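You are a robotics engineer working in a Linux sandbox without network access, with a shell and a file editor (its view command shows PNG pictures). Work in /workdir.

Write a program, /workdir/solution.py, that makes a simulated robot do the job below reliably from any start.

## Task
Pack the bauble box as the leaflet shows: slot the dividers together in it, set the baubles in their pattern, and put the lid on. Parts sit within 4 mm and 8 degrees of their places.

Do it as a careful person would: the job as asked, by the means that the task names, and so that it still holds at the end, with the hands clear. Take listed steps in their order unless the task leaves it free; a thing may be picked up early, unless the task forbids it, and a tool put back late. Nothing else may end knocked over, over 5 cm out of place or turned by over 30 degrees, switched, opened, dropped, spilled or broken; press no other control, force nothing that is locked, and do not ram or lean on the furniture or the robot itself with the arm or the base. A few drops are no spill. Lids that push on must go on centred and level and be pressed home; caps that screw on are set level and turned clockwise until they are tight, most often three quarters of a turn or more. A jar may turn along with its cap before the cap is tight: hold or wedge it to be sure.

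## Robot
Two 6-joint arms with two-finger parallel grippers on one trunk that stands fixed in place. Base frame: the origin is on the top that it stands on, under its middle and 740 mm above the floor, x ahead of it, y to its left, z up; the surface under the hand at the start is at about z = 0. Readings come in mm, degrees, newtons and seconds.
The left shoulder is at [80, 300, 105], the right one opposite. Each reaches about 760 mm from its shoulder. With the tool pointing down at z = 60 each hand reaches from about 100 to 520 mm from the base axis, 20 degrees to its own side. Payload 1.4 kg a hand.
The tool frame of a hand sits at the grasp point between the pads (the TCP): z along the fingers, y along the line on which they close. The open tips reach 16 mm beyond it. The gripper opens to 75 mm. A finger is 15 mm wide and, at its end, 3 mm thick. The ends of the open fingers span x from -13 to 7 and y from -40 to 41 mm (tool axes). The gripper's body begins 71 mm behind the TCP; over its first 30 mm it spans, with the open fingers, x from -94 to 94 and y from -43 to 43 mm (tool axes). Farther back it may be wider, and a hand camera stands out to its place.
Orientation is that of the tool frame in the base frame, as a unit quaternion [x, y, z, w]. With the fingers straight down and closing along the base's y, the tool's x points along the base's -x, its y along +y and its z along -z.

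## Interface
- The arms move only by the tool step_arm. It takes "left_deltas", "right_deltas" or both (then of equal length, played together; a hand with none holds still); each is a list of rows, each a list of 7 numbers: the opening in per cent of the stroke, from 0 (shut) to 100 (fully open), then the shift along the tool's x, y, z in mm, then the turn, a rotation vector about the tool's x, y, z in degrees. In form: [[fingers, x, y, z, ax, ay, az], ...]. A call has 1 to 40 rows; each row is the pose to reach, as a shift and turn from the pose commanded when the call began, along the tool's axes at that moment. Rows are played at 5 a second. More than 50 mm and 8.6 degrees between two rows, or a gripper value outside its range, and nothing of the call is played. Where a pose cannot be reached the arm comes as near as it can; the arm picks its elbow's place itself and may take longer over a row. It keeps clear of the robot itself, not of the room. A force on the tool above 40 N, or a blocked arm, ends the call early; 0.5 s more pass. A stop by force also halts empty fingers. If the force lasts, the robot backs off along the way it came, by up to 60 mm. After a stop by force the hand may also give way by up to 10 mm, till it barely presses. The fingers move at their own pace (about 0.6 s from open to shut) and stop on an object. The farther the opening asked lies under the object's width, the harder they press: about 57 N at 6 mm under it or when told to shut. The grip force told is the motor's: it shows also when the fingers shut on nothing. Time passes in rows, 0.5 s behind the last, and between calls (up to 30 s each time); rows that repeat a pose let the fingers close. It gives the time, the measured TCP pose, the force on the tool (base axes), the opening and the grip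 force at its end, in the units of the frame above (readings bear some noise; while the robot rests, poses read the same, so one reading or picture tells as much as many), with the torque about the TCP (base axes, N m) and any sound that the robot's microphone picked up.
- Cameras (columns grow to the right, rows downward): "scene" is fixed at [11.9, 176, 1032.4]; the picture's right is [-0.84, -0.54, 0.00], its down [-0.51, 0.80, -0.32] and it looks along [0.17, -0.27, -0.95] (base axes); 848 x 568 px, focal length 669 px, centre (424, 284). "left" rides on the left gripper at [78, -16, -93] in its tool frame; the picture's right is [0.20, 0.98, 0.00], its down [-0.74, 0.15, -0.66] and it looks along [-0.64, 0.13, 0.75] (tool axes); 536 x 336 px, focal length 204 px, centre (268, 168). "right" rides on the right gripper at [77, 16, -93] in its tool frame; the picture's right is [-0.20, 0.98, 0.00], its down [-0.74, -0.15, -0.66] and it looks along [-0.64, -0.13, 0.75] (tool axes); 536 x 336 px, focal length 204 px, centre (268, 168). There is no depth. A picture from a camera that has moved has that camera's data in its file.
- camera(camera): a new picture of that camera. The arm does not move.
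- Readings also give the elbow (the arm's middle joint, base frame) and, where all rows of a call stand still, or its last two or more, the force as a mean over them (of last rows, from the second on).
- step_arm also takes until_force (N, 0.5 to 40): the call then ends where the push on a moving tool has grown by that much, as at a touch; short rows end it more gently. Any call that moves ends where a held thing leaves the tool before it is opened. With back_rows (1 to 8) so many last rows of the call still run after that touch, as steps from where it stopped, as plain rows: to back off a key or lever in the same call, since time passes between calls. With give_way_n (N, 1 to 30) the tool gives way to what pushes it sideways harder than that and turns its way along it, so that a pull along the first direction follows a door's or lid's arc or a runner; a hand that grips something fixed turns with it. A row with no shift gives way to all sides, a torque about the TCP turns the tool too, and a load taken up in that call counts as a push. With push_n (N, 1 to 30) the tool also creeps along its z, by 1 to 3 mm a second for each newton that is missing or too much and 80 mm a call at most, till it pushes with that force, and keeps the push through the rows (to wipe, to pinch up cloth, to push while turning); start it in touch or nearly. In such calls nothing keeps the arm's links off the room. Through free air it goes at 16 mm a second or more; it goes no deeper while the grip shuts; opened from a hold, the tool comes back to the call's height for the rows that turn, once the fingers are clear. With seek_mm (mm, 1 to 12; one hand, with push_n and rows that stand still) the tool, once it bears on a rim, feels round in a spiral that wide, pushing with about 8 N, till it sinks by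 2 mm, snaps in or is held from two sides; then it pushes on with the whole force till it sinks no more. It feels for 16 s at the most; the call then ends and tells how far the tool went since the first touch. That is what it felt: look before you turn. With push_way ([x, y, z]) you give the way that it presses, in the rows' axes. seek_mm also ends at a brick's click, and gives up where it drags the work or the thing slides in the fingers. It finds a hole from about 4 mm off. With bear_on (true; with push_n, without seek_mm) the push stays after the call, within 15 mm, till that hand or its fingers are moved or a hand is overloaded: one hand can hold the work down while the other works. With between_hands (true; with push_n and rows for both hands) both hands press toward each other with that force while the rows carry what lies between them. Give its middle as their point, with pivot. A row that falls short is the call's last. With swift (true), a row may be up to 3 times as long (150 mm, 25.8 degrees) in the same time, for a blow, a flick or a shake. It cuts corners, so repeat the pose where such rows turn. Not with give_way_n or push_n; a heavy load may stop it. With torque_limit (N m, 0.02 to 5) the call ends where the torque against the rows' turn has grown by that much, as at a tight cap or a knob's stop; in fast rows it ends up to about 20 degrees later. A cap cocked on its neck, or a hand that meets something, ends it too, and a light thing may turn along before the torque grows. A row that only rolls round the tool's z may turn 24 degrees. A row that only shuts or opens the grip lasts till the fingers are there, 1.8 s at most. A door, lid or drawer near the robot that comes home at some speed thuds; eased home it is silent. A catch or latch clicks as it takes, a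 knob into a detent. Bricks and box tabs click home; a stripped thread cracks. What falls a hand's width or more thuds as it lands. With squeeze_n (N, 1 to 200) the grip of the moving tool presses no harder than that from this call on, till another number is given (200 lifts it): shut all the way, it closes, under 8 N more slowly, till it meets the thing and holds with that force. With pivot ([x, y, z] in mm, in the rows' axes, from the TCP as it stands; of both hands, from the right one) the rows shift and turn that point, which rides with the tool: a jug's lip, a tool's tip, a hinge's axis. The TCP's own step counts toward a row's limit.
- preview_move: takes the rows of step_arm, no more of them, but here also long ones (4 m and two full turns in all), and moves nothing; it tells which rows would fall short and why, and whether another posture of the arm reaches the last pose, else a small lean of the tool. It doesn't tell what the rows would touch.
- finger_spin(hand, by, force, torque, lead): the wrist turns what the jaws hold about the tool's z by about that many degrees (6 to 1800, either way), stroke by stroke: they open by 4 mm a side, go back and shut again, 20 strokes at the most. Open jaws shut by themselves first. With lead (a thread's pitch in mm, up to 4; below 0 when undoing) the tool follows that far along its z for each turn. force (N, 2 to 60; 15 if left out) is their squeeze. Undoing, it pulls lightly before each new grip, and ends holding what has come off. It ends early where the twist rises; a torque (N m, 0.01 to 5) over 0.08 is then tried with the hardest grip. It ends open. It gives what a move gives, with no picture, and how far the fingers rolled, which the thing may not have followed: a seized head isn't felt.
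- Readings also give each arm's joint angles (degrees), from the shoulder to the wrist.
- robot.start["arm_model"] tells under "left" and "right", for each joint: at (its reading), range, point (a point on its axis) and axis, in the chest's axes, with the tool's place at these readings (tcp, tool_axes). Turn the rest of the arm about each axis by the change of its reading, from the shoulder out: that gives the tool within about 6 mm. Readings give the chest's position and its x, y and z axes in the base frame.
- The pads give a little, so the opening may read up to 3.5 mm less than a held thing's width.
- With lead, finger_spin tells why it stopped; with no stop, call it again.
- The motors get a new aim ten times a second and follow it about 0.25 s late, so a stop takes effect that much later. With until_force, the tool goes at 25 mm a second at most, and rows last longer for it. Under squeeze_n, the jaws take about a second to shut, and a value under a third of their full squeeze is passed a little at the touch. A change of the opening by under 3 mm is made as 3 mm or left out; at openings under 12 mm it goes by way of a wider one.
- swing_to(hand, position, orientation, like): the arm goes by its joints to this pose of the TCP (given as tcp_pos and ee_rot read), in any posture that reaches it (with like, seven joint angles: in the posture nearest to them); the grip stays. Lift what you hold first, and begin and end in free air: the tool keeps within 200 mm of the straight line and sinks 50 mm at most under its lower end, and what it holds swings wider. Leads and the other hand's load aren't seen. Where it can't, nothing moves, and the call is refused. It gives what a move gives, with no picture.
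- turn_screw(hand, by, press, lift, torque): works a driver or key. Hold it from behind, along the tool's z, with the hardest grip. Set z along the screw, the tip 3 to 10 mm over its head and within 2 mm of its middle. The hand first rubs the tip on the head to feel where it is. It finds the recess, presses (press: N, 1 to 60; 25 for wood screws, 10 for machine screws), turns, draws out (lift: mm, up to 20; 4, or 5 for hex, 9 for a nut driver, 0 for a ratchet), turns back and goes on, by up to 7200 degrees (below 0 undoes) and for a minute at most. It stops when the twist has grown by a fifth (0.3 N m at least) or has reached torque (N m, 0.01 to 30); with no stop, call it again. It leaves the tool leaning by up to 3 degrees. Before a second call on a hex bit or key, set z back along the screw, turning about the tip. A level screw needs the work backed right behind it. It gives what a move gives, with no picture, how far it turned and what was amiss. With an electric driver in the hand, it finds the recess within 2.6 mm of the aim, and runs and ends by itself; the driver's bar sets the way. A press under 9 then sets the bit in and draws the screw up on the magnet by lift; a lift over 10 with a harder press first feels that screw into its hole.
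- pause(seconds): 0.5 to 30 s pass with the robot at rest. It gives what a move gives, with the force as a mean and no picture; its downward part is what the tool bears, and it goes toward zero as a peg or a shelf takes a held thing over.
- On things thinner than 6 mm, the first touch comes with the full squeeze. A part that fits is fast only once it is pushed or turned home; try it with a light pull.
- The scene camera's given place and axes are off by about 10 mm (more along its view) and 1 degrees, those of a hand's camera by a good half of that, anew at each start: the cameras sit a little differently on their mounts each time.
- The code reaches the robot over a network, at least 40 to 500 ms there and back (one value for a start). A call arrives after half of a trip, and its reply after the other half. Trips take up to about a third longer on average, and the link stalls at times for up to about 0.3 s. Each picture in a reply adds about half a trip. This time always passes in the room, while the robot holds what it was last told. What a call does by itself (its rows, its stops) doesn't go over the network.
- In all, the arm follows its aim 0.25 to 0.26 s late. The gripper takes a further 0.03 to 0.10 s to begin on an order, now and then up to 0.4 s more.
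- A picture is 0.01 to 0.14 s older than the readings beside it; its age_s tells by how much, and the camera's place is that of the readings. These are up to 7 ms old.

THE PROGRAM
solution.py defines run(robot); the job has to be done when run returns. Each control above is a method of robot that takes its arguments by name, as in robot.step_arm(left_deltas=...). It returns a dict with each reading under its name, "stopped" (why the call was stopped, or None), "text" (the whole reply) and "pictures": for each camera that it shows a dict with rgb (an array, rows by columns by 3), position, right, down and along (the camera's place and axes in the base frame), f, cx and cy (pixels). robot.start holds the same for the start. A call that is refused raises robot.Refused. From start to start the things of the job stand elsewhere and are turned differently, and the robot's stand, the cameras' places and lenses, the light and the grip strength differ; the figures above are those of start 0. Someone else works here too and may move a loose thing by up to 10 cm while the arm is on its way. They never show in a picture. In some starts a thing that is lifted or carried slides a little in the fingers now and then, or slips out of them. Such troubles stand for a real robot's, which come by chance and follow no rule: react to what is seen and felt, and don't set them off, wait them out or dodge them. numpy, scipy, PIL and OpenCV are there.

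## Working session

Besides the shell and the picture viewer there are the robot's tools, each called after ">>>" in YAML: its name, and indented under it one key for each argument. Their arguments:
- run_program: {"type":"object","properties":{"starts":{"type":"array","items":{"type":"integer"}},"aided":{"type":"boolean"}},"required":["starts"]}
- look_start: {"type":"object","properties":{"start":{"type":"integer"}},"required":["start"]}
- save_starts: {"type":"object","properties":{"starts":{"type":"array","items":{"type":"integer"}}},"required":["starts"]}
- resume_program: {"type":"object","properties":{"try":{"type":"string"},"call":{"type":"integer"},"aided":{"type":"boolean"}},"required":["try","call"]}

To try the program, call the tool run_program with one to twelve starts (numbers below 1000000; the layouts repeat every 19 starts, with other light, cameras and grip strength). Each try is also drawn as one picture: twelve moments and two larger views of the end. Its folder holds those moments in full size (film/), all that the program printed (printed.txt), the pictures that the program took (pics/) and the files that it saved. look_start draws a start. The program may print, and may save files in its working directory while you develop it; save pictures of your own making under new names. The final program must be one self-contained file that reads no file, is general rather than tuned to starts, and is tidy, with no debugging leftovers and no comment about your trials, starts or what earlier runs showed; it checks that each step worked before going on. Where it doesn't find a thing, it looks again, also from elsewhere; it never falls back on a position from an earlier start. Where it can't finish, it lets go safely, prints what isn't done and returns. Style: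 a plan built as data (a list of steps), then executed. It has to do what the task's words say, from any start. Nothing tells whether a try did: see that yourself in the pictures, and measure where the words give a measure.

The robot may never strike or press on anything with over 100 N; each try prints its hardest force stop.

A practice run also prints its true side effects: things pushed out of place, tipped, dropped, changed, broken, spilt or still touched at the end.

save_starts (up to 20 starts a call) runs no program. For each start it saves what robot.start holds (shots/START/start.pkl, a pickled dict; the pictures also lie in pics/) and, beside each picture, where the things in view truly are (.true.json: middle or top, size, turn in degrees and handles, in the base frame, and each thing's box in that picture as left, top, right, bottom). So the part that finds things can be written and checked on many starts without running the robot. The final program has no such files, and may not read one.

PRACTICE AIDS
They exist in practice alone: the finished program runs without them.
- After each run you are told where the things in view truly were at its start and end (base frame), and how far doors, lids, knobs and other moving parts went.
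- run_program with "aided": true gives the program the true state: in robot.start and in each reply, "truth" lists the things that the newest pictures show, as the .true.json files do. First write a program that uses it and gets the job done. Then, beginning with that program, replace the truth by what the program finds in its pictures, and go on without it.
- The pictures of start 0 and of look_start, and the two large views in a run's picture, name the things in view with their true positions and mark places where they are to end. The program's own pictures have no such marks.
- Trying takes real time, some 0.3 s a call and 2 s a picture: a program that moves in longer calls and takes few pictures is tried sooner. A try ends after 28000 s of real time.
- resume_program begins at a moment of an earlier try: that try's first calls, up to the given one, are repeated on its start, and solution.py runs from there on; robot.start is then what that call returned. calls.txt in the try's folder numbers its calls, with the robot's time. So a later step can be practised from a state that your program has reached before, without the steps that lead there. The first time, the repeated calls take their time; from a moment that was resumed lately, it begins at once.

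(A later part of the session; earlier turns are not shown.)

```bash
cd /workdir && cat src/world.py
```

```text
PARKED = np.array([-40.0, -15.0, 100.0, 70.0, 90.0, 0.0])
ROBOT_FEET = [rod([0, 0, 0], [-20, 0, 700], 45)] + [rod([60, y, 0], [60, y, 110], 48) for y in (-300, 300)]
BOARD_HALF, BOARD_TO_GROOVES = (140.0, 105.0), 96.0
DIMPLES = grid((14, -48, -110), (-64, 0, 64), (IN_DIMPLE,)).T


def bump(place, width):
    """A weight for each cell of the map that falls off around a place."""
    return np.exp(-0.5 * np.sum(((MAP - np.asarray(place)[:2]) / width) ** 2, axis=2))


def levelled(pose, z=0.0):
    return flat_pose(pose[0, 3], pose[1, 3], z, yaw_of(pose))


class World:
    """The arms, and what is known of the things on the table."""

    def __init__(self, robot, parts):
        self.robot, self.calibration, self.parts = robot, Calibration(), parts
        self.arms = {side: Arm(robot, side) for side in ("left", "right")}
        self.box, self.lanes, self.boards, self.leaflet_foot, self.left_edge = None, 0.0, {}, 450.0, 580.0
        self.loose, self.packed, self.dimples, self.unread = [], {}, [], []
        self.unseen, self.wood, self.lookouts = bump((300, 50), (170, 380)), np.zeros(MAP.shape[:2]), []
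        for arm in self.arms.values():
            arm.fellow = self.arms["left" if arm.side == "right" else "right"]
            self.calibration.enrol(arm)
            self.calibration.see_tips(arm, View(robot.start["pictures"][arm.side]))

    def fixtures(self):
        """The table, the leaflet's slope, the walls behind and beside the table, and the robot's own feet."""
        return [block(frame(None, [300, 0, -100]), (900, 900), 100),
                block(frame(ry(18), [self.leaflet_foot + 10, 100, 0]), (10, 900), 290),
                block(frame(None, [self.leaflet_foot + 290, 0, 0]), (100, 900), 900),
                block(frame(None, [300, self.left_edge + 85, 0]), (900, 100), 900),
                *ROBOT_FEET]

    def overhead(self, arm):
        """What an arm keeps clear of on its way above the table."""
        return Solids(self.fixtures() + [block(frame(), (900, 900), ALL_BELOW)] + arm.fellow.solids())

    def around(self, without=None, extra=()):
        """What a hand keeps clear of down among the things."""
        items = self.fixtures() + [block(board, BOARD_HALF, BOARD_TOP) for board in self.boards.values()] + list(extra)
        items += [(self.box @ frame(None, (low + high) / 2), (high - low) / 2, 0.0) for low, high in np.array(wall_blocks())]
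        items += [solid for thing in self.loose if thing is not without for solid in thing.solids(thing.pose)]
        items += [solid for step, thing in self.packed.items() if thing is not without
                  for solid in thing.solids(self.box @ step.place)]
        return Solids(items)

    def hider(self, view):
        """A test for the points that the box's walls or its dividers hide in a picture."""
        blocks, back = wall_blocks(), inverse(self.box)
        for step in self.packed:
            if step.kind is Divider:
                corners = apply(step.place, Divider.CORNERS)
                blocks.append([corners.min(axis=0), corners.max(axis=0)])
        return lambda points: shadowed(apply(back, points), apply(back, view.pose[:3, 3]), blocks)

    def in_box(self, place):
        return np.abs(apply(inverse(self.box), place)[:2]).max() < BOX_INNER

    def rest_height(self, place):
        """How high the centre of a bauble lies that rests at a place."""
        if self.in_box(place):
            return IN_BOX
        if any(np.linalg.norm(dimple[:2] - place[:2]) < 12 for dimple in self.dimples):
            return IN_DIMPLE
        on_board = any((np.abs(apply(inverse(board), place)[:2]) < BOARD_HALF).all() for board in self.boards.values())
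        return BOARD_TOP + BALL if on_board else ON_TABLE

    def park(self, arm):
        if np.abs(arm.joints - PARKED).max() > 5.0:
            arm.go(PARKED, self.overhead(arm))

    def go(self, arm, goal, **options):
        """Takes an arm through free air, with the other one out of its way."""
        self.park(arm.fellow)
        arm.go(goal, self.overhead(arm), **options)

    def look_at(self, target, distances, sights=(-UP,), earlier=(), rays=(15, 24)):
        """Pictures a target along one of the sights, as nearly as may be, and not along the earlier ones."""
        busy, options = [arm for arm in self.arms.values() if arm.held], []
        for arm in busy or self.arms.values():
            solids = Solids(self.fixtures() + [block(frame(), (900, 900), ALL_BELOW)] + arm.fellow.solids(PARKED))
            q, sight, distance = viewpoints(arm, target, solids, distances, rays)
            cost = 0.5 * angle_between(sight[:, None], np.array(sights)).min(axis=1) + 0.15 * distance
            cost += 3.0 * (travel(arm.joints, q) + travel(arm.fellow.joints, PARKED))
            for old in earlier:
                cost += 1.2 * np.maximum((12.0 if self.box is not None and self.in_box(target) else 32.0) - angle_between(sight, old), 0.0)
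            options += [(cost.min(), arm.side, q[np.argmin(cost)])] if len(q) else []
        if not options:
            raise Failure("no camera can get a view of that place")
        _, side, goal = min(options)
        self.go(self.arms[side], goal)
        view = self.arms[side].look()
        view.sight = unit(target - view.pose[:3, 3])
        return view

    def calibrate(self):
        """Learns both arms' errors from views of the box, and gives the views."""
        views = []
        for arm in self.arms.values():
            arm.swing(arm.joints)
        for arm in self.arms.values():
            self.park(arm.fellow)
            done, taken, lost = [], 0, self.box is None
            places = itertools.cycle([(320, 60), (300, 200), (300, -100), (200, 60), (400, 60)])
            for distance in (380, 200, 300, 220, 260, 200, 330, 240, 300, 200, 280, 340):
                target = np.r_[next(places), BOX_HEIGHT] if lost else self.box[:3, 3] + BOX_HEIGHT * UP
                q, sight, _ = viewpoints(arm, target, self.overhead(arm), [380] if lost else [distance, distance + 90], [20])
                if not len(q):
                    continue
                novelty = np.min([np.linalg.norm((q - old) * [1, 1, 1, 0.7, 1, 0.4], axis=1) for old in done]
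                                 + [np.full(len(q), 55.0)], axis=0)
                done.append(q[np.argmax(novelty - 0.6 * angle_between(sight, -UP) - 6.0 * travel(arm.joints, q))])
                self.go(arm, done[-1])
                views.append(arm.look())
                self.calibration.see_tips(arm, views[-1])
                fit = find_box(views[-1], rough=True)
                lost = fit is None and (self.box is None or not lost)
                if fit is not None:
                    taken += self.calibration.see_box(arm, fit)
                    self.box = levelled(arm.pose @ arm.mount @ fit.pose)
                if taken >= (3 if arm.side == "left" else 4):
                    break
            if taken < 2:
                raise Failure(f"the {arm.side} camera didn't find the box")
        for view in views:
            view.tool = view.arm.errors.tool(*view.state)
            view.pose = view.tool @ view.arm.mount
        return views

    def see_box(self, view, anywhere=True):
        """The box as this picture has it, or None; keeps track of its place and of the way that its guides run."""
        fit = fit_box(view, self.box, False, (10, 5, 3, 2)) or (find_box(view) if anywhere else None)
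        if fit is None:
            return None
        place = fit.place @ frame(rz(90.0 * np.round(wrap(yaw_of(self.box) - yaw_of(fit.place)) / 90.0)))
        if not self.packed:
            (red, seen), (other_red, other_seen) = (lane_redness(view, place @ frame(rz(turn))) for turn in (0, 90))
            self.lanes = min(self.lanes, 1.0) + red / (seen + 10.0) - other_red / (other_seen + 10.0)
            if self.lanes < 0.0:
                place, self.lanes = place @ frame(rz(90)), -self.lanes
        self.box = levelled(place)
        return place

    def look_at_box(self, spot=(0.0, 0.0, BOX_HEIGHT), distances=(200, 240, 290), sights=(-UP,), earlier=()):
        """A picture of a spot in the box, and the box as it has it. The sights are given in the box's axes."""
        earlier, wide = list(earlier), False
        for _ in range(6):
            target = apply(self.box, spot)
            view = self.look_at(target, (330, 390) if wide else distances, sights @ self.box[:3, :3].T, earlier)
            place = self.see_box(view)
            if place is not None and not wide and np.linalg.norm(apply(place, spot) - target) < 25.0:
                self.see_cells(view, place)
                return view, place
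            wide, earlier = place is None, earlier + [view.sight] * (place is None)
        raise Failure("the box isn't to be seen")

    def see_cells(self, view, box):
        """Takes note of baubles that have fallen into the box."""
        if self.wanted(Divider, "green") == 0:
            for step in self.parts:
                if step.kind is Bauble and step not in self.packed:
                    centre = apply(box, step.place[:3, 3])
                    colour = occupant(view, centre, self.hider(view))
                    if colour:
                        self.take_in(Bauble(colour, frame(None, centre), 3.0))

    def lose(self, thing):
        """Forgets a part that isn't where it was; it is looked for around there."""
        self.loose = [other for other in self.loose if other is not thing]
        self.unseen += bump(thing.place, 90.0)

    def wanted(self, kind, colour):
        """How many such parts are still to be packed."""
        return sum(step.kind is kind and step.colour == colour and step not in self.packed for step in self.parts)

    def known(self, kind, colour):
        return [thing for thing in self.loose if isinstance(thing, kind) and thing.colour == colour]

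    def open_ground(self, view):
        """The cells of the map on which a loose part may be looked for in this picture."""
        spots = np.dstack([MAP, np.full(MAP.shape[:2], 24.0)])
        taken = ROBOT_FEET + [block(self.box, (BOX_HALF + 8,) * 2, 60)]
        taken += [ball(apply(lid.pose, 10 * UP), 45.0) for lid in self.known(Lid, "pink")]
        if len(self.boards) == 2:
            middle = np.mean([board[1, 3] for board in self.boards.values()])
            taken.append(block(frame(None, [self.leaflet_foot + 200, middle, 0]), (200, 270), 60))
        return (Solids(taken).gaps(spots) > 6.0) & (np.linalg.norm(spots - view.pose[:3, 3], axis=2) < 480)

    def see_table(self, view):
        """Keeps track of how far the table is known to reach, and of where it has been looked over."""
        table, sight = view.from_above(np.float32(view.table), 0.0)
        rows = np.nonzero((cv2.erode(table, np.ones((3, 3), np.uint8)) > 0.9).sum(axis=0) > 15)[0]
        self.left_edge = max([self.left_edge, *MAP[0, rows, 1]])
        distance = np.linalg.norm(np.dstack([MAP, 0 * table]) - view.pose[:3, 3], axis=2)
        self.unseen *= 1.0 - 0.85 * cv2.erode(sight, np.ones((17, 17), np.uint8)) * ramp(-distance, -520, -380)
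        wood = view.from_above(view.shade("wood"), BOARD_TOP)[0]
        self.wood = np.maximum(self.wood, cv2.erode(wood, np.ones((3, 3), np.uint8)))

    def note(self, view):
        """Brings what is known of the loose parts up to date with a picture. Baubles wait till the boards are known."""
        other = view.arm.fellow.solids(view.other_joints)
        for thing in self.loose:
            if thing.missing(view, self.around(thing, other)):
                self.lose(thing)
        sorts = dict.fromkeys((step.kind, step.colour) for step in self.parts if step not in self.packed)
        for kind, colour in sorted(sorts, key=lambda sort: sort[0] is Bauble):
            if kind is Bauble and len(self.boards) < 2:
                self.unread.append(view)
                break
            for thing in kind.find(self, view, colour):
                if Solids(other).gaps(np.linspace(thing.place, view.pose[:3, 3], 20)).min() > 0:
                    self.take_in(thing)
            if kind is Divider and not any(step.colour == colour for step in self.packed):
                self.place_board(colour)

    def take_in(self, thing):
        for old in self.known(type(thing), thing.colour):
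            if isinstance(thing, Lid) or np.linalg.norm(old.place - thing.place) < 30.0:
                return old.merge(thing)
        self.loose.append(thing)

    def rested(self, sphere):
        """Sets a sighted bauble down on what lies under it; false if its outline speaks against every such place."""
        heights = np.array([IN_DIMPLE, IN_BOX, ON_TABLE, BOARD_TOP + BALL])
        heights = [z for z in heights if self.rest_height(sphere.at_height(z, 0.0)) == z and sphere.sound(z, z)]
        if heights:
            sphere.centre = sphere.at_height(min(heights, key=lambda z: abs(z - sphere.free[2])))
        return bool(heights) or (sphere.doubt < 2.0 and sphere.sound(ON_TABLE, ALL_BELOW))

    def place_board(self, colour):
        """Two dividers in their grooves tell where their board and its dimples are; the leaflet stands behind."""
        for first, second in itertools.combinations(self.known(Divider, colour), 2):
            if np.abs(np.abs(apply(inverse(first.pose), second.place)) - [0, 48, 0]).max() < 8:
                yaw = np.mean([wrap(yaw_of(divider.pose) + 90.0, 180.0) for divider in (first, second)])
                middle = flat_pose(*(first.place + second.place)[:2] / 2, 0.0, yaw)
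                self.boards[colour] = middle @ frame(None, [-BOARD_TO_GROOVES, 0, 0])
                self.leaflet_foot = max(apply(board, [158.0, 0, 0])[0] for board in self.boards.values())
                if colour == "green":
                    self.dimples = list(apply(self.boards[colour], DIMPLES))

    def inspect(self, thing):
        """Looks closely at a loose part; one that can't be made out there is forgotten."""
        earlier, seen = [], False
        for _ in range(3):
            view = self.look_at(thing.place, thing.DISTANCES, thing.sights(), earlier)
            earlier.append(view.sight)
            self.note(view)
            if thing not in self.loose:
                return False
            seen = thing.refit(self, view) or seen
            if seen and thing.sure():
                break
        if not seen:
            self.lose(thing)
        return seen

    def search(self, enough, looks=12):
        """Looks over the table, each time where least is known of it, until enough is found."""
        for _ in range(looks):
            if enough():
                break
            for board in self.boards.values():
                self.wood *= (np.abs((MAP - board[:2, 3]) @ board[:2, :2]) > np.add(BOARD_HALF, 25.0)).any(axis=2)
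            ground = (MAP[..., 0] < self.leaflet_foot + 20) & (MAP[..., 1] < self.left_edge + 60)
            weight = cv2.GaussianBlur(np.float32((self.unseen + 3.0 * self.wood) * ground), (0, 0), 20.0)
            spot = np.r_[MAP[np.unravel_index(np.argmax(weight), weight.shape)], 20.0]
            earlier = [sight for old, sight in self.lookouts if np.linalg.norm(old - spot) < 130]
            self.unseen *= 1.0 - 0.5 * bump(spot, 70.0)
            self.wood *= 1.0 - 0.5 * bump(spot, 70.0)
            try:
                view = self.look_at(spot, (270, 310, 360), [unit([0.4, 0.0, -1.0])], earlier[-3:], (20, 28))
            except Failure:
                continue
            self.lookouts.append((spot, view.sight))
            self.see_box(view, anywhere=False)
            self.see_table(view)
            self.note(view)
        return enough()

    def all_known(self):
        return all(len(self.known(step.kind, step.colour)) >= self.wanted(step.kind, step.colour) for step in self.parts)

    def survey(self):
        """Finds the box, then the boards by their dividers, then the other parts."""
        views = self.calibrate()
        self.unseen = bump(self.box[:3, 3] + [40, 0, 0], (170, 330))
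        for view in views:
            self.see_box(view)
            self.see_table(view)
            self.note(view)
        self.unseen = np.sqrt(self.unseen * bump(self.box[:3, 3] + [40, 0, 0], (170, 330)))
        if not self.search(lambda: len(self.boards) == 2, 20):
            raise Failure("the dividers aren't to be found")
        while self.unread:
            self.note(self.unread.pop(0))
        self.search(self.all_known, 6)
```

```bash
cd /workdir && cat src/hands.py src/job.py src/dev.py
```

```text
ROUND_THE_BALL = Jaws(50.0, 46.0, 10, 30.0, 40.0)


class Grasp:
    """An arm's grasp on a part: first as planned, then as held."""

    def __init__(self, arm, thing, pose, jaws, cost):
        self.arm, self.thing, self.jaws, self.cost = arm, thing, jaws, cost
        self.in_hand, self.origin = inverse(pose) @ thing.pose, thing.pose

    def balls(self):
        return np.c_[apply(self.in_hand, self.thing.COVER[:, :3]), self.thing.COVER[:, 3]]

    def holding(self):
        return self.jaws.least < self.arm.opening < self.jaws.most

    def look(self):
        """A picture with the part in the hand, which also tells how it sits there now."""
        view = self.arm.look()
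        if not self.holding():
            raise Failure(f"{self.thing.name} has slipped out")
        self.in_hand = self.thing.in_hand(view, self.in_hand)
        view.hide(apply(view.tool @ self.in_hand, self.thing.CORNERS))
        return view


def plan_grasp(world, thing, goal):
    """The best grasp that takes a part from where it is to a goal, or None."""
    (holds, costs), solids, grasps = thing.holds(), world.around(thing), []
    takes, puts = (pose @ thing.SAME[:, None] @ holds for pose in (thing.pose, goal))
    for arm in world.arms.values():
        total = effort(arm, takes, thing.lift(thing.pose), solids, thing.JAWS.open) + costs
        if np.isfinite(total.min()):
            total += effort(arm, puts, thing.lift(goal), solids, thing.JAWS.release).min(axis=0)
            grasps.append(Grasp(arm, thing, takes[np.unravel_index(np.argmin(total), total.shape)], thing.JAWS, total.min()))
    return min((grasp for grasp in grasps if np.isfinite(grasp.cost)), key=lambda grasp: grasp.cost, default=None)


def round_the_ball(arm, bauble, centre, solids, opening):
    """Tool poses with the fingers on both sides of a ball, and their costs."""
    heading, pitch = grid(range(0, 360, 10), range(-30, 56, 5))
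    turn = hand_turn(heading, pitch)
    poses = frame(turn, centre - turn @ [0.0, 0.0, 9.0])
    return poses, effort(arm, poses, bauble.lift(frame(None, centre)), solids, opening) + (pitch / 30) ** 2


def righting(arm, bauble, solids, caps, dimple):
    """For caps given in the tool frame, the best tool pose at a dimple and its cost, with the tilt that is left."""
    poses, costs = round_the_ball(arm, bauble, dimple, solids, ROUND_THE_BALL.release)
    total = costs + 1.5 * np.degrees(np.arccos(np.clip(caps @ poses[:, 2, :3].T, -1, 1)))
    return poses[np.argmin(total, axis=-1)], total.min(axis=-1)


def plan_relay(world, bauble, goal, dimples):
    """A grasp round a bauble, and the dimple to set it into, more upright and in reach for its way to the goal."""
    solids, start, options = world.around(bauble), bauble.pose, []
    takes = {arm: round_the_ball(arm, bauble, bauble.place, solids, ROUND_THE_BALL.open) for arm in world.arms.values()}
    for dimple in dimples:
        bauble.pose = frame(None, dimple)
        onward = plan_grasp(world, bauble, goal)
        bauble.pose = start
        for arm, (poses, costs) in takes.items():
            caps = bauble.axis @ poses[:, :3, :3]
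            total = costs + righting(arm, bauble, solids, caps, dimple)[1] + np.where(np.abs(caps[:, 1]) < 0.6, 0, np.inf)
            total += onward.cost if onward else 100.0
            options.append((Grasp(arm, bauble, poses[np.argmin(total)], ROUND_THE_BALL, total.min()), dimple))
    return sorted((option for option in options if np.isfinite(option[0].cost)), key=lambda option: option[0].cost)


def rise(arm):
    """Lifts a hand straight up until it is above everything, or as far as it can go."""
    balls = arm.balls(arm.opening)
    wanted = ALL_BELOW + 4.0 - (apply(arm.pose, balls[:, :3])[:, 2] - balls[:, 3]).min()
    for height in np.arange(wanted, 2.0, -6.0):
        if arm.margin(arm.chain.solve(moved(arm.pose, height * UP))) > 0.0:
            if not arm.line(moved(arm.pose, height * UP), pace=10, free=False):
                raise Failure(f"the {arm.side} arm stopped: {arm.stopped}")
            return


def come_down(arm, pose, *stations):
    """Lowers the tool onto a pose, lining it up at these heights above it; false if something is in the way."""
    for height in (*stations, 0.0):
        stage = moved(pose, height * UP)
        arm.line(stage, pace=9 if height else 5, free=height > 12.0)
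        if arm.pose[2, 3] > stage[2, 3] + 8.0:
            return False
        arm.settle(stage, *((0.8, 2.5, 3) if height else (0.9, 1.5, 2)))
    return np.linalg.norm(arm.pose[:3, 3] - pose[:3, 3]) < 5.5


def pick(world, grasp):
    """Takes a part up, after a last look at it from just above."""
    arm, thing = grasp.arm, grasp.thing
    arm.grip = grasp.jaws.open
    world.go(arm, moved(thing.pose @ inverse(grasp.in_hand), thing.lift(thing.pose) * UP))
    view = arm.look()
    if not thing.refit(world, view) and thing.missing(view, world.around(thing)):
        world.lose(thing)
        raise Failure(f"{thing.name} is gone")
    if np.linalg.norm(thing.place - grasp.origin[:3, 3]) > 8.0 or angle_between(grasp.origin[:3, 2], thing.pose[:3, 2]) > 12.0:
        raise Failure(f"{thing.name} doesn't lie as it did")
    pose = moved(grasp.origin @ inverse(grasp.in_hand), thing.place - grasp.origin[:3, 3])
    if not come_down(arm, pose, 14.0):
        raise Failure(f"the fingers don't get down to {thing.name}")
    arm.set_grip(0.0, squeeze_n=grasp.jaws.squeeze)
    if not grasp.holding():
        raise Failure(f"the fingers missed {thing.name}")
    grasp.origin, grasp.in_hand = thing.pose, thing.clamped(inverse(arm.pose) @ thing.pose)
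    arm.held = grasp
    world.loose.remove(thing)
    grasp.look()
    arm.line(moved(arm.pose, thing.lift(thing.pose) * UP), pace=10, free=False)
    if not grasp.holding():
        raise Failure(f"{thing.name} has slipped out")


def bring_over(world, grasp, place):
    """Brings a held part above its place in the box, and gives the tool pose that sets it there."""
    arm, thing = grasp.arm, grasp.thing
    for _ in range(5):
        goal = world.box @ place
        puts = goal @ thing.SAME @ inverse(grasp.in_hand)
        costs = effort(arm, puts, thing.lift(goal), world.around(), grasp.jaws.release)
        if not np.isfinite(costs.min()):
            return None
        way = np.argmin(costs + 0.5 * travel(arm.joints, arm.chain.solve(puts)))
        world.go(arm, moved(puts[way], thing.lift(goal) * UP))
        box = world.see_box(grasp.look())
        if box is None:
            world.look_at_box()
            continue
        put = moved(world.box @ place @ thing.SAME[way], box[:3] @ place[:, 3] - (world.box @ place)[:3, 3]) @ inverse(grasp.in_hand)
        if (np.linalg.norm(offset_from(puts[way], put).reshape(2, 3), axis=1) < [4.0, 8.0]).all():
            return put
    raise Failure("the box doesn't keep still under the hand")


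def wiggle(arm, pose, radius):
    """Feels round a pose in a small circle."""
    arm.line(*[moved(pose, radius * rz(angle)[:, 0]) for angle in range(0, 361, 60)], pose, pace=4, free=False)


def slide_home(arm, put, free_height, stages, force):
    """Lowers a part that has to find its way in; false if it stays caught above its place."""
    arm.line(moved(put, free_height * UP))
    arm.settle(moved(put, free_height * UP), 0.6, 2.5, 4)
    for height in stages:
        stage = moved(put, height * UP)
        arm.line(stage, pace=4, free=False)
        for radius in (2.0, 3.5, None):
            if arm.pose[2, 3] < stage[2, 3] + 4.0:
                break
            if radius is None:
                return False
            wiggle(arm, stage, radius)
    return arm.press(force)[2, 3] < put[2, 3] + 2.5


def let_go(grasp):
    grasp.arm.set_grip(grasp.jaws.release)
    grasp.arm.held = None
    rise(grasp.arm)


def put_down(world, grasp, pose):
    """Sets a held part down outside the box, with the tool at a pose."""
    arm, thing = grasp.arm, grasp.thing
    world.go(arm, moved(pose, thing.lift(pose @ grasp.in_hand) * UP))
    centre = apply(pose, grasp.in_hand[:3, 3])
    grasp.look()
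    pose = moved(pose, centre - apply(pose, grasp.in_hand[:3, 3]))
    come_down(arm, pose, 14.0)
    thing.lay(arm.pose @ grasp.in_hand)
    world.loose.append(thing)
    let_go(grasp)


class Step:
    """One step of the leaflet: a part, and its place in the box's frame."""

    def __init__(self, kind, colour, where, x, y, z, yaw=0.0):
        self.kind, self.colour, self.place = kind, colour, flat_pose(x, y, z, yaw)
        self.name = f"{colour} {kind.NAME} {where}"


CELLS = 2 * LANE
PLAN = [
    Step(Divider, "red", "in the first guides", 0, -LANE, BOX_FLOOR),
    Step(Divider, "red", "in the second guides", 0, LANE, BOX_FLOOR),
    Step(Divider, "green", "in the first notches", -LANE, 0, BOX_FLOOR, 90),
    Step(Divider, "green", "in the second notches", LANE, 0, BOX_FLOOR, 90),
    Step(Bauble, "silver", "in the middle", 0, 0, IN_BOX),
    Step(Bauble, "gold", "at the first side", CELLS, 0, IN_BOX),
    Step(Bauble, "gold", "at the second side", 0, CELLS, IN_BOX),
    Step(Bauble, "gold", "at the third side", -CELLS, 0, IN_BOX),
    Step(Bauble, "gold", "at the fourth side", 0, -CELLS, IN_BOX),
    Step(Bauble, "red", "in the first corner", CELLS, CELLS, IN_BOX),
    Step(Bauble, "red", "in the second corner", -CELLS, CELLS, IN_BOX),
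    Step(Bauble, "red", "in the third corner", -CELLS, -CELLS, IN_BOX),
    Step(Bauble, "red", "in the fourth corner", CELLS, -CELLS, IN_BOX),
    Step(Lid, "pink", "on the box", 0, 0, LID_SEAT),
]
TRIES = 8


def choose(world, step):
    """A loose part for a step, freshly looked at."""
    for _ in range(6):
        if not world.search(lambda: world.known(step.kind, step.colour)):
            break
        known, goal = world.known(step.kind, step.colour), apply(world.box, step.place[:3, 3])
        strays = [thing for thing in known if world.in_box(thing.place)]
        thing = min(strays or known, key=lambda thing: 1000 * thing.failures + np.linalg.norm(thing.place - goal))
        if world.inspect(thing):
            return thing
    raise Failure(f"no {step.colour} {step.kind.NAME} is to be found")


def relay(world, bauble, goal):
    """Moves a bauble into an empty dimple, turning its cap up on the way; false if there is no such move."""
    others = [thing.place for thing in world.loose if thing is not bauble]
    dimples = [dimple for dimple in world.dimples if all(np.linalg.norm(dimple - place) > 30 for place in others)]
    for grasp, dimple in plan_relay(world, bauble, goal, dimples)[:4]:
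        if np.linalg.norm(dimple - bauble.place) > 10.0:
            dimple = empty_dimple(world.look_at(dimple, (170, 200, 240)), dimple)
        if dimple is not None:
            pick(world, grasp)
            pose, _ = righting(grasp.arm, bauble, world.around(), grasp.in_hand[:3, 2], dimple + 0.5 * UP)
            put_down(world, grasp, moved(pose, dimple + 0.5 * UP - apply(pose, grasp.in_hand[:3, 3])))
            return True
    return False


def fetch(world, step):
    """Gets a step's part into a hand that can also set it in its place."""
    thing = choose(world, step)
    for _ in range(4):
        goal = world.box @ step.place
        grasp = plan_grasp(world, thing, goal)
        if step.kind is Bauble and (grasp is None or thing.tilt > 20.0) and relay(world, thing, goal):
            if not world.inspect(thing):
                break
        elif grasp is not None:
            pick(world, grasp)
            return grasp
        else:
            break
    thing.failures += 1
    raise Failure(f"no hand can take the {step.colour} {step.kind.NAME} to its place")


def deliver(world, step, grasp):
    """Sets a held part in its place, or back where it came from if that can't be done."""
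    arm = grasp.arm
    for _ in range(4):
        put = bring_over(world, grasp, step.place)
        if put is None:
            break
        if step.kind.set_in(arm, put):
            let_go(grasp)
            world.packed[step] = grasp.thing
            return
        rise(arm)
    put_down(world, grasp, grasp.origin @ inverse(grasp.in_hand))
    raise Failure(f"the {step.name} doesn't go in")


def check(world, step):
    """Looks whether a part sits in its place; if it doesn't, it counts as loose again."""
    thing = world.packed[step]
    if not thing.sits(world, step.place):
        world.loose.append(world.packed.pop(step))
        raise Failure(f"the {step.name} doesn't sit right")


def recover(world):
    """Gets both hands up into free air, holding only what they still have, and looks for what was dropped."""
    dropped = False
    for arm in world.arms.values():
        if arm.held and not arm.held.holding():
            arm.held.thing.lay(arm.pose @ arm.held.in_hand)
            world.lose(arm.held.thing)
            arm.held, dropped = None, True
        if not arm.held and arm.opening < 16.0:
            arm.set_grip(18.0)
        rise(arm)
    if dropped:
        world.look_at_box()
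        world.search(world.all_known)


def do(world, step):
    for _ in range(TRIES):
        try:
            recover(world)
            if step not in world.packed:
                held = [arm.held for arm in world.arms.values() if arm.held]
                deliver(world, step, held[0] if held else fetch(world, step))
            check(world, step)
            return True
        except (Failure, world.robot.Refused) as trouble:
            print(f"{step.name}: {trouble}")
    return False


def run(robot):
    world = World(robot, PLAN)
    world.survey()
    for step in PLAN:
        if not do(world, step):
            break
    for arm in world.arms.values():
        world.park(arm)
    print("not done:", [step.name for step in PLAN if step not in world.packed])


import pickle, time, builtins, traceback
np.set_printoptions(precision=1, suppress=True, linewidth=200)
_log = None
def log(*a):
    builtins.print(f'{SPY.t:6.1f} #{SPY.n} p{SPY.pics}', *a, file=_log); _log.flush()
def print(*a):
    builtins.print(*a); log('PRINT', *a)
class Spy:
    """development only: logs every call"""
    def __init__(s, robot):
        s._r, s.start, s.Refused = robot, robot.start, robot.Refused
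        s.truth, s.t, s.last = robot.start.get('truth'), robot.start['t'], robot.start
        s.f = open('log.pkl', 'wb'); s.calls = open('moves.pkl', 'wb'); s.n = 0; s.tags = []; s.W = None; s.pics = 0
    def __getattr__(s, name):
        def call(**kw):
            r = getattr(s._r, name)(**kw); s.n += 1; tag = '/'.join(s.tags[-2:])
            s.t = r.get('t', s.t)
            if name == 'camera':
                s.truth = r.get('truth'); c = kw['camera']; a = s.W.arms.get(c)
                pickle.dump(dict(tag=tag, cam=c, call=s.n, pic=r['pictures'][c], truth=s.truth, read=a and a.read, slack=a and a.slack, tool=a and a.pose,
                    camera=a and a.pose @ a.mount, given=a and a.given_mount, opening=a and a.opening, box=s.W.box,
                    held=a and a.held and (a.held.thing.name, a.held.in_hand)), s.f); s.f.flush(); s.pics += 1
            elif name != 'preview_move':
                s.last = r
                pickle.dump((s.n, name, tag, kw, {k: v for k, v in r.items() if k not in ('pictures', 'truth')}), s.calls); s.calls.flush()
                extra = [l for l in r['text'].split('\n') if l and not l.startswith(('left_', 'right_', 'chest', 't:', 'stops so far')) and 'joints allow' not in l]
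                if extra or r.get('stopped'): log('   !', r.get('stopped'), *extra)
            return r
        return call
def true_of(thing, pose):
    T = [t for t in SPY.truth or [] if thing.NAME in t['name'] and 'box' not in t['name'] and (thing.NAME == 'lid' or thing.colour in t['name'])]
    if not T: return ''
    c = apply(pose, [0, 0, {'divider': 20, 'bauble': 3, 'lid': 21}[thing.NAME]])
    t = min(T, key=lambda t: np.linalg.norm(t['centre'] - c))
    yaw = '' if thing.NAME == 'bauble' else f" dyaw {wrap(yaw_of(pose) - t['yaw'], 90):.1f}"
    return f"| est-true {c - t['centre']} tilt {angle_between(pose[:3, 2], UP):.0f}/{t['tilt']}{yaw}"
def in_box(thing, place):
    B = [t for t in SPY.truth or [] if t['name'] == 'bauble box']
    if not B: return ''
    yaw = yaw_of(SPY.W.box); box = flat_pose(*B[0]['centre'][:2], 0, yaw + wrap(B[0]['yaw'] - yaw, 90))
    return 'SLOT' + true_of(thing, box @ place)
def spy_on(owner, name, after=None, tag=True):
    f = owner[name] if isinstance(owner, dict) else getattr(owner, name)
    def g(*a, **k):
        if tag: SPY.tags.append(name)
        r = 'EXC'
        try:
            r = f(*a, **k); return r
        finally:
            if tag: SPY.tags.pop()
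            if after:
                try: after(r, *a, **k)
                except Exception as e: log('devlog', name, repr(e))
    if isinstance(owner, dict): owner[name] = g
    else: setattr(owner, name, g)
def _box(r, W, view, **k):
    B = [t for t in SPY.truth or [] if t['name'] == 'bauble box']
    if r is None: log('    box not seen')
    elif not B or np.linalg.norm(r[:2, 3] - B[0]['centre'][:2]) > 2 or abs(r[2, 3]) > 1.5: log('    box', r[:3, 3], f'yaw {yaw_of(r):.1f} tilt {angle_between(r[:3, 2], UP):.1f} lanes {W.lanes:.1f}', *[(t['centre'], t['yaw']) for t in B])
def _held(r, g):
    p = g.arm.pose @ g.in_hand; t = g.thing; x = ''
    if t.NAME == 'divider': x = f"fit {None if t.seen is None else offset_from(g.in_hand, t.seen)} sup {t.fit.support:.2f} {t.fit.hits}"
    log('    held', f'open {g.arm.opening}', g.in_hand[:3, 3], true_of(t, p), x)
def _line(r, arm, *poses, **k):
    if SPY.tags[-1:] and SPY.tags[-1] in ('slide_home', 'wiggle', 'come_down') and np.abs(arm.pose[:3, 3] - poses[-1][:3, 3]).max() > 3.5: log('      line', SPY.tags[-1], f'z {poses[-1][2, 3]:.0f} miss', arm.pose[:3, 3] - poses[-1][:3, 3], offset_from(poses[-1], arm.pose)[:3], 'F', arm.force)
_run = run
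def run(robot):
    global SPY, _log
    _log = open('dev.txt', 'w'); SPY = Spy(robot); G = globals()
    init = World.__init__
    def init2(W, *a): SPY.W = W; init(W, *a)
    World.__init__ = init2
    spy_on(World, 'calibrate'); spy_on(World, 'search')
    spy_on(World, 'survey', lambda r, W: [log('known', t.name, t.place, true_of(t, t.pose)) for t in W.loose] + [log('leaflet', W.leaflet_foot, 'left edge', W.left_edge)])
    spy_on(World, 'see_box', _box, False)
    spy_on(World, 'inspect', lambda r, W, t: log('  inspect', t.name, r, t.place, true_of(t, t.pose)))
    spy_on(G, 'pick', lambda r, W, g: log('  pick', r, g.arm.side, g.thing.name, f'cost {g.cost:.0f} rel {angle_between(g.in_hand[:3, 2], -UP):.0f} open {g.arm.opening}', g.arm.joints))
    spy_on(Grasp, 'look', _held, False)
    spy_on(G, 'bring_over', lambda r, W, g, p: log('  over', r is not None, g.arm.joints)); spy_on(G, 'put_down', lambda r, *a: log('  put_down', r))
    spy_on(G, 'relay', lambda r, *a: log('  relay', r)); spy_on(G, 'come_down', lambda r, arm, pose, *a: log('     down', arm.pose[:3, 3] - pose[:3, 3]))
    spy_on(G, 'empty_dimple', lambda r, v, d: log('    dimple', d, r))
    spy_on(G, 'slide_home', lambda r, *a: log('  slide_home', r)); spy_on(G, 'wiggle'); spy_on(Arm, 'line', _line, False)
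    spy_on(Arm, 'press', lambda r, arm, *a: log('      press', r[:3, 3], 'after', arm.pose[:3, 3]))
    for K in (Divider, Bauble, Lid):
        spy_on(K, 'refit', lambda r, t, W, v: log('    refit', r, t.place, true_of(t, t.pose), f'raw {angle_between(best_axis(t.evidence), UP):.0f} ev {t.evidence.max():.2f} ' + ' '.join(map(str, t.sound))if t.NAME == 'bauble' else ''), False)
        spy_on(K, 'sits', lambda r, t, W, p: log('  sits', r, getattr(t, 'report', ''), in_box(t, p)))
    def stop(r, W, s):
        if SPY.pics > 170: raise SystemError('too long')
    _note = World.note
    def note(W, v): stop(0, 0, 0); _note(W, v)
    World.note = note
    spy_on(G, 'do', lambda r, W, s: log('STEP', s.name, r))
    try: _run(SPY)
    except Exception: print(traceback.format_exc())
    builtins.print('end t', SPY.t, 'pics', SPY.pics)
```

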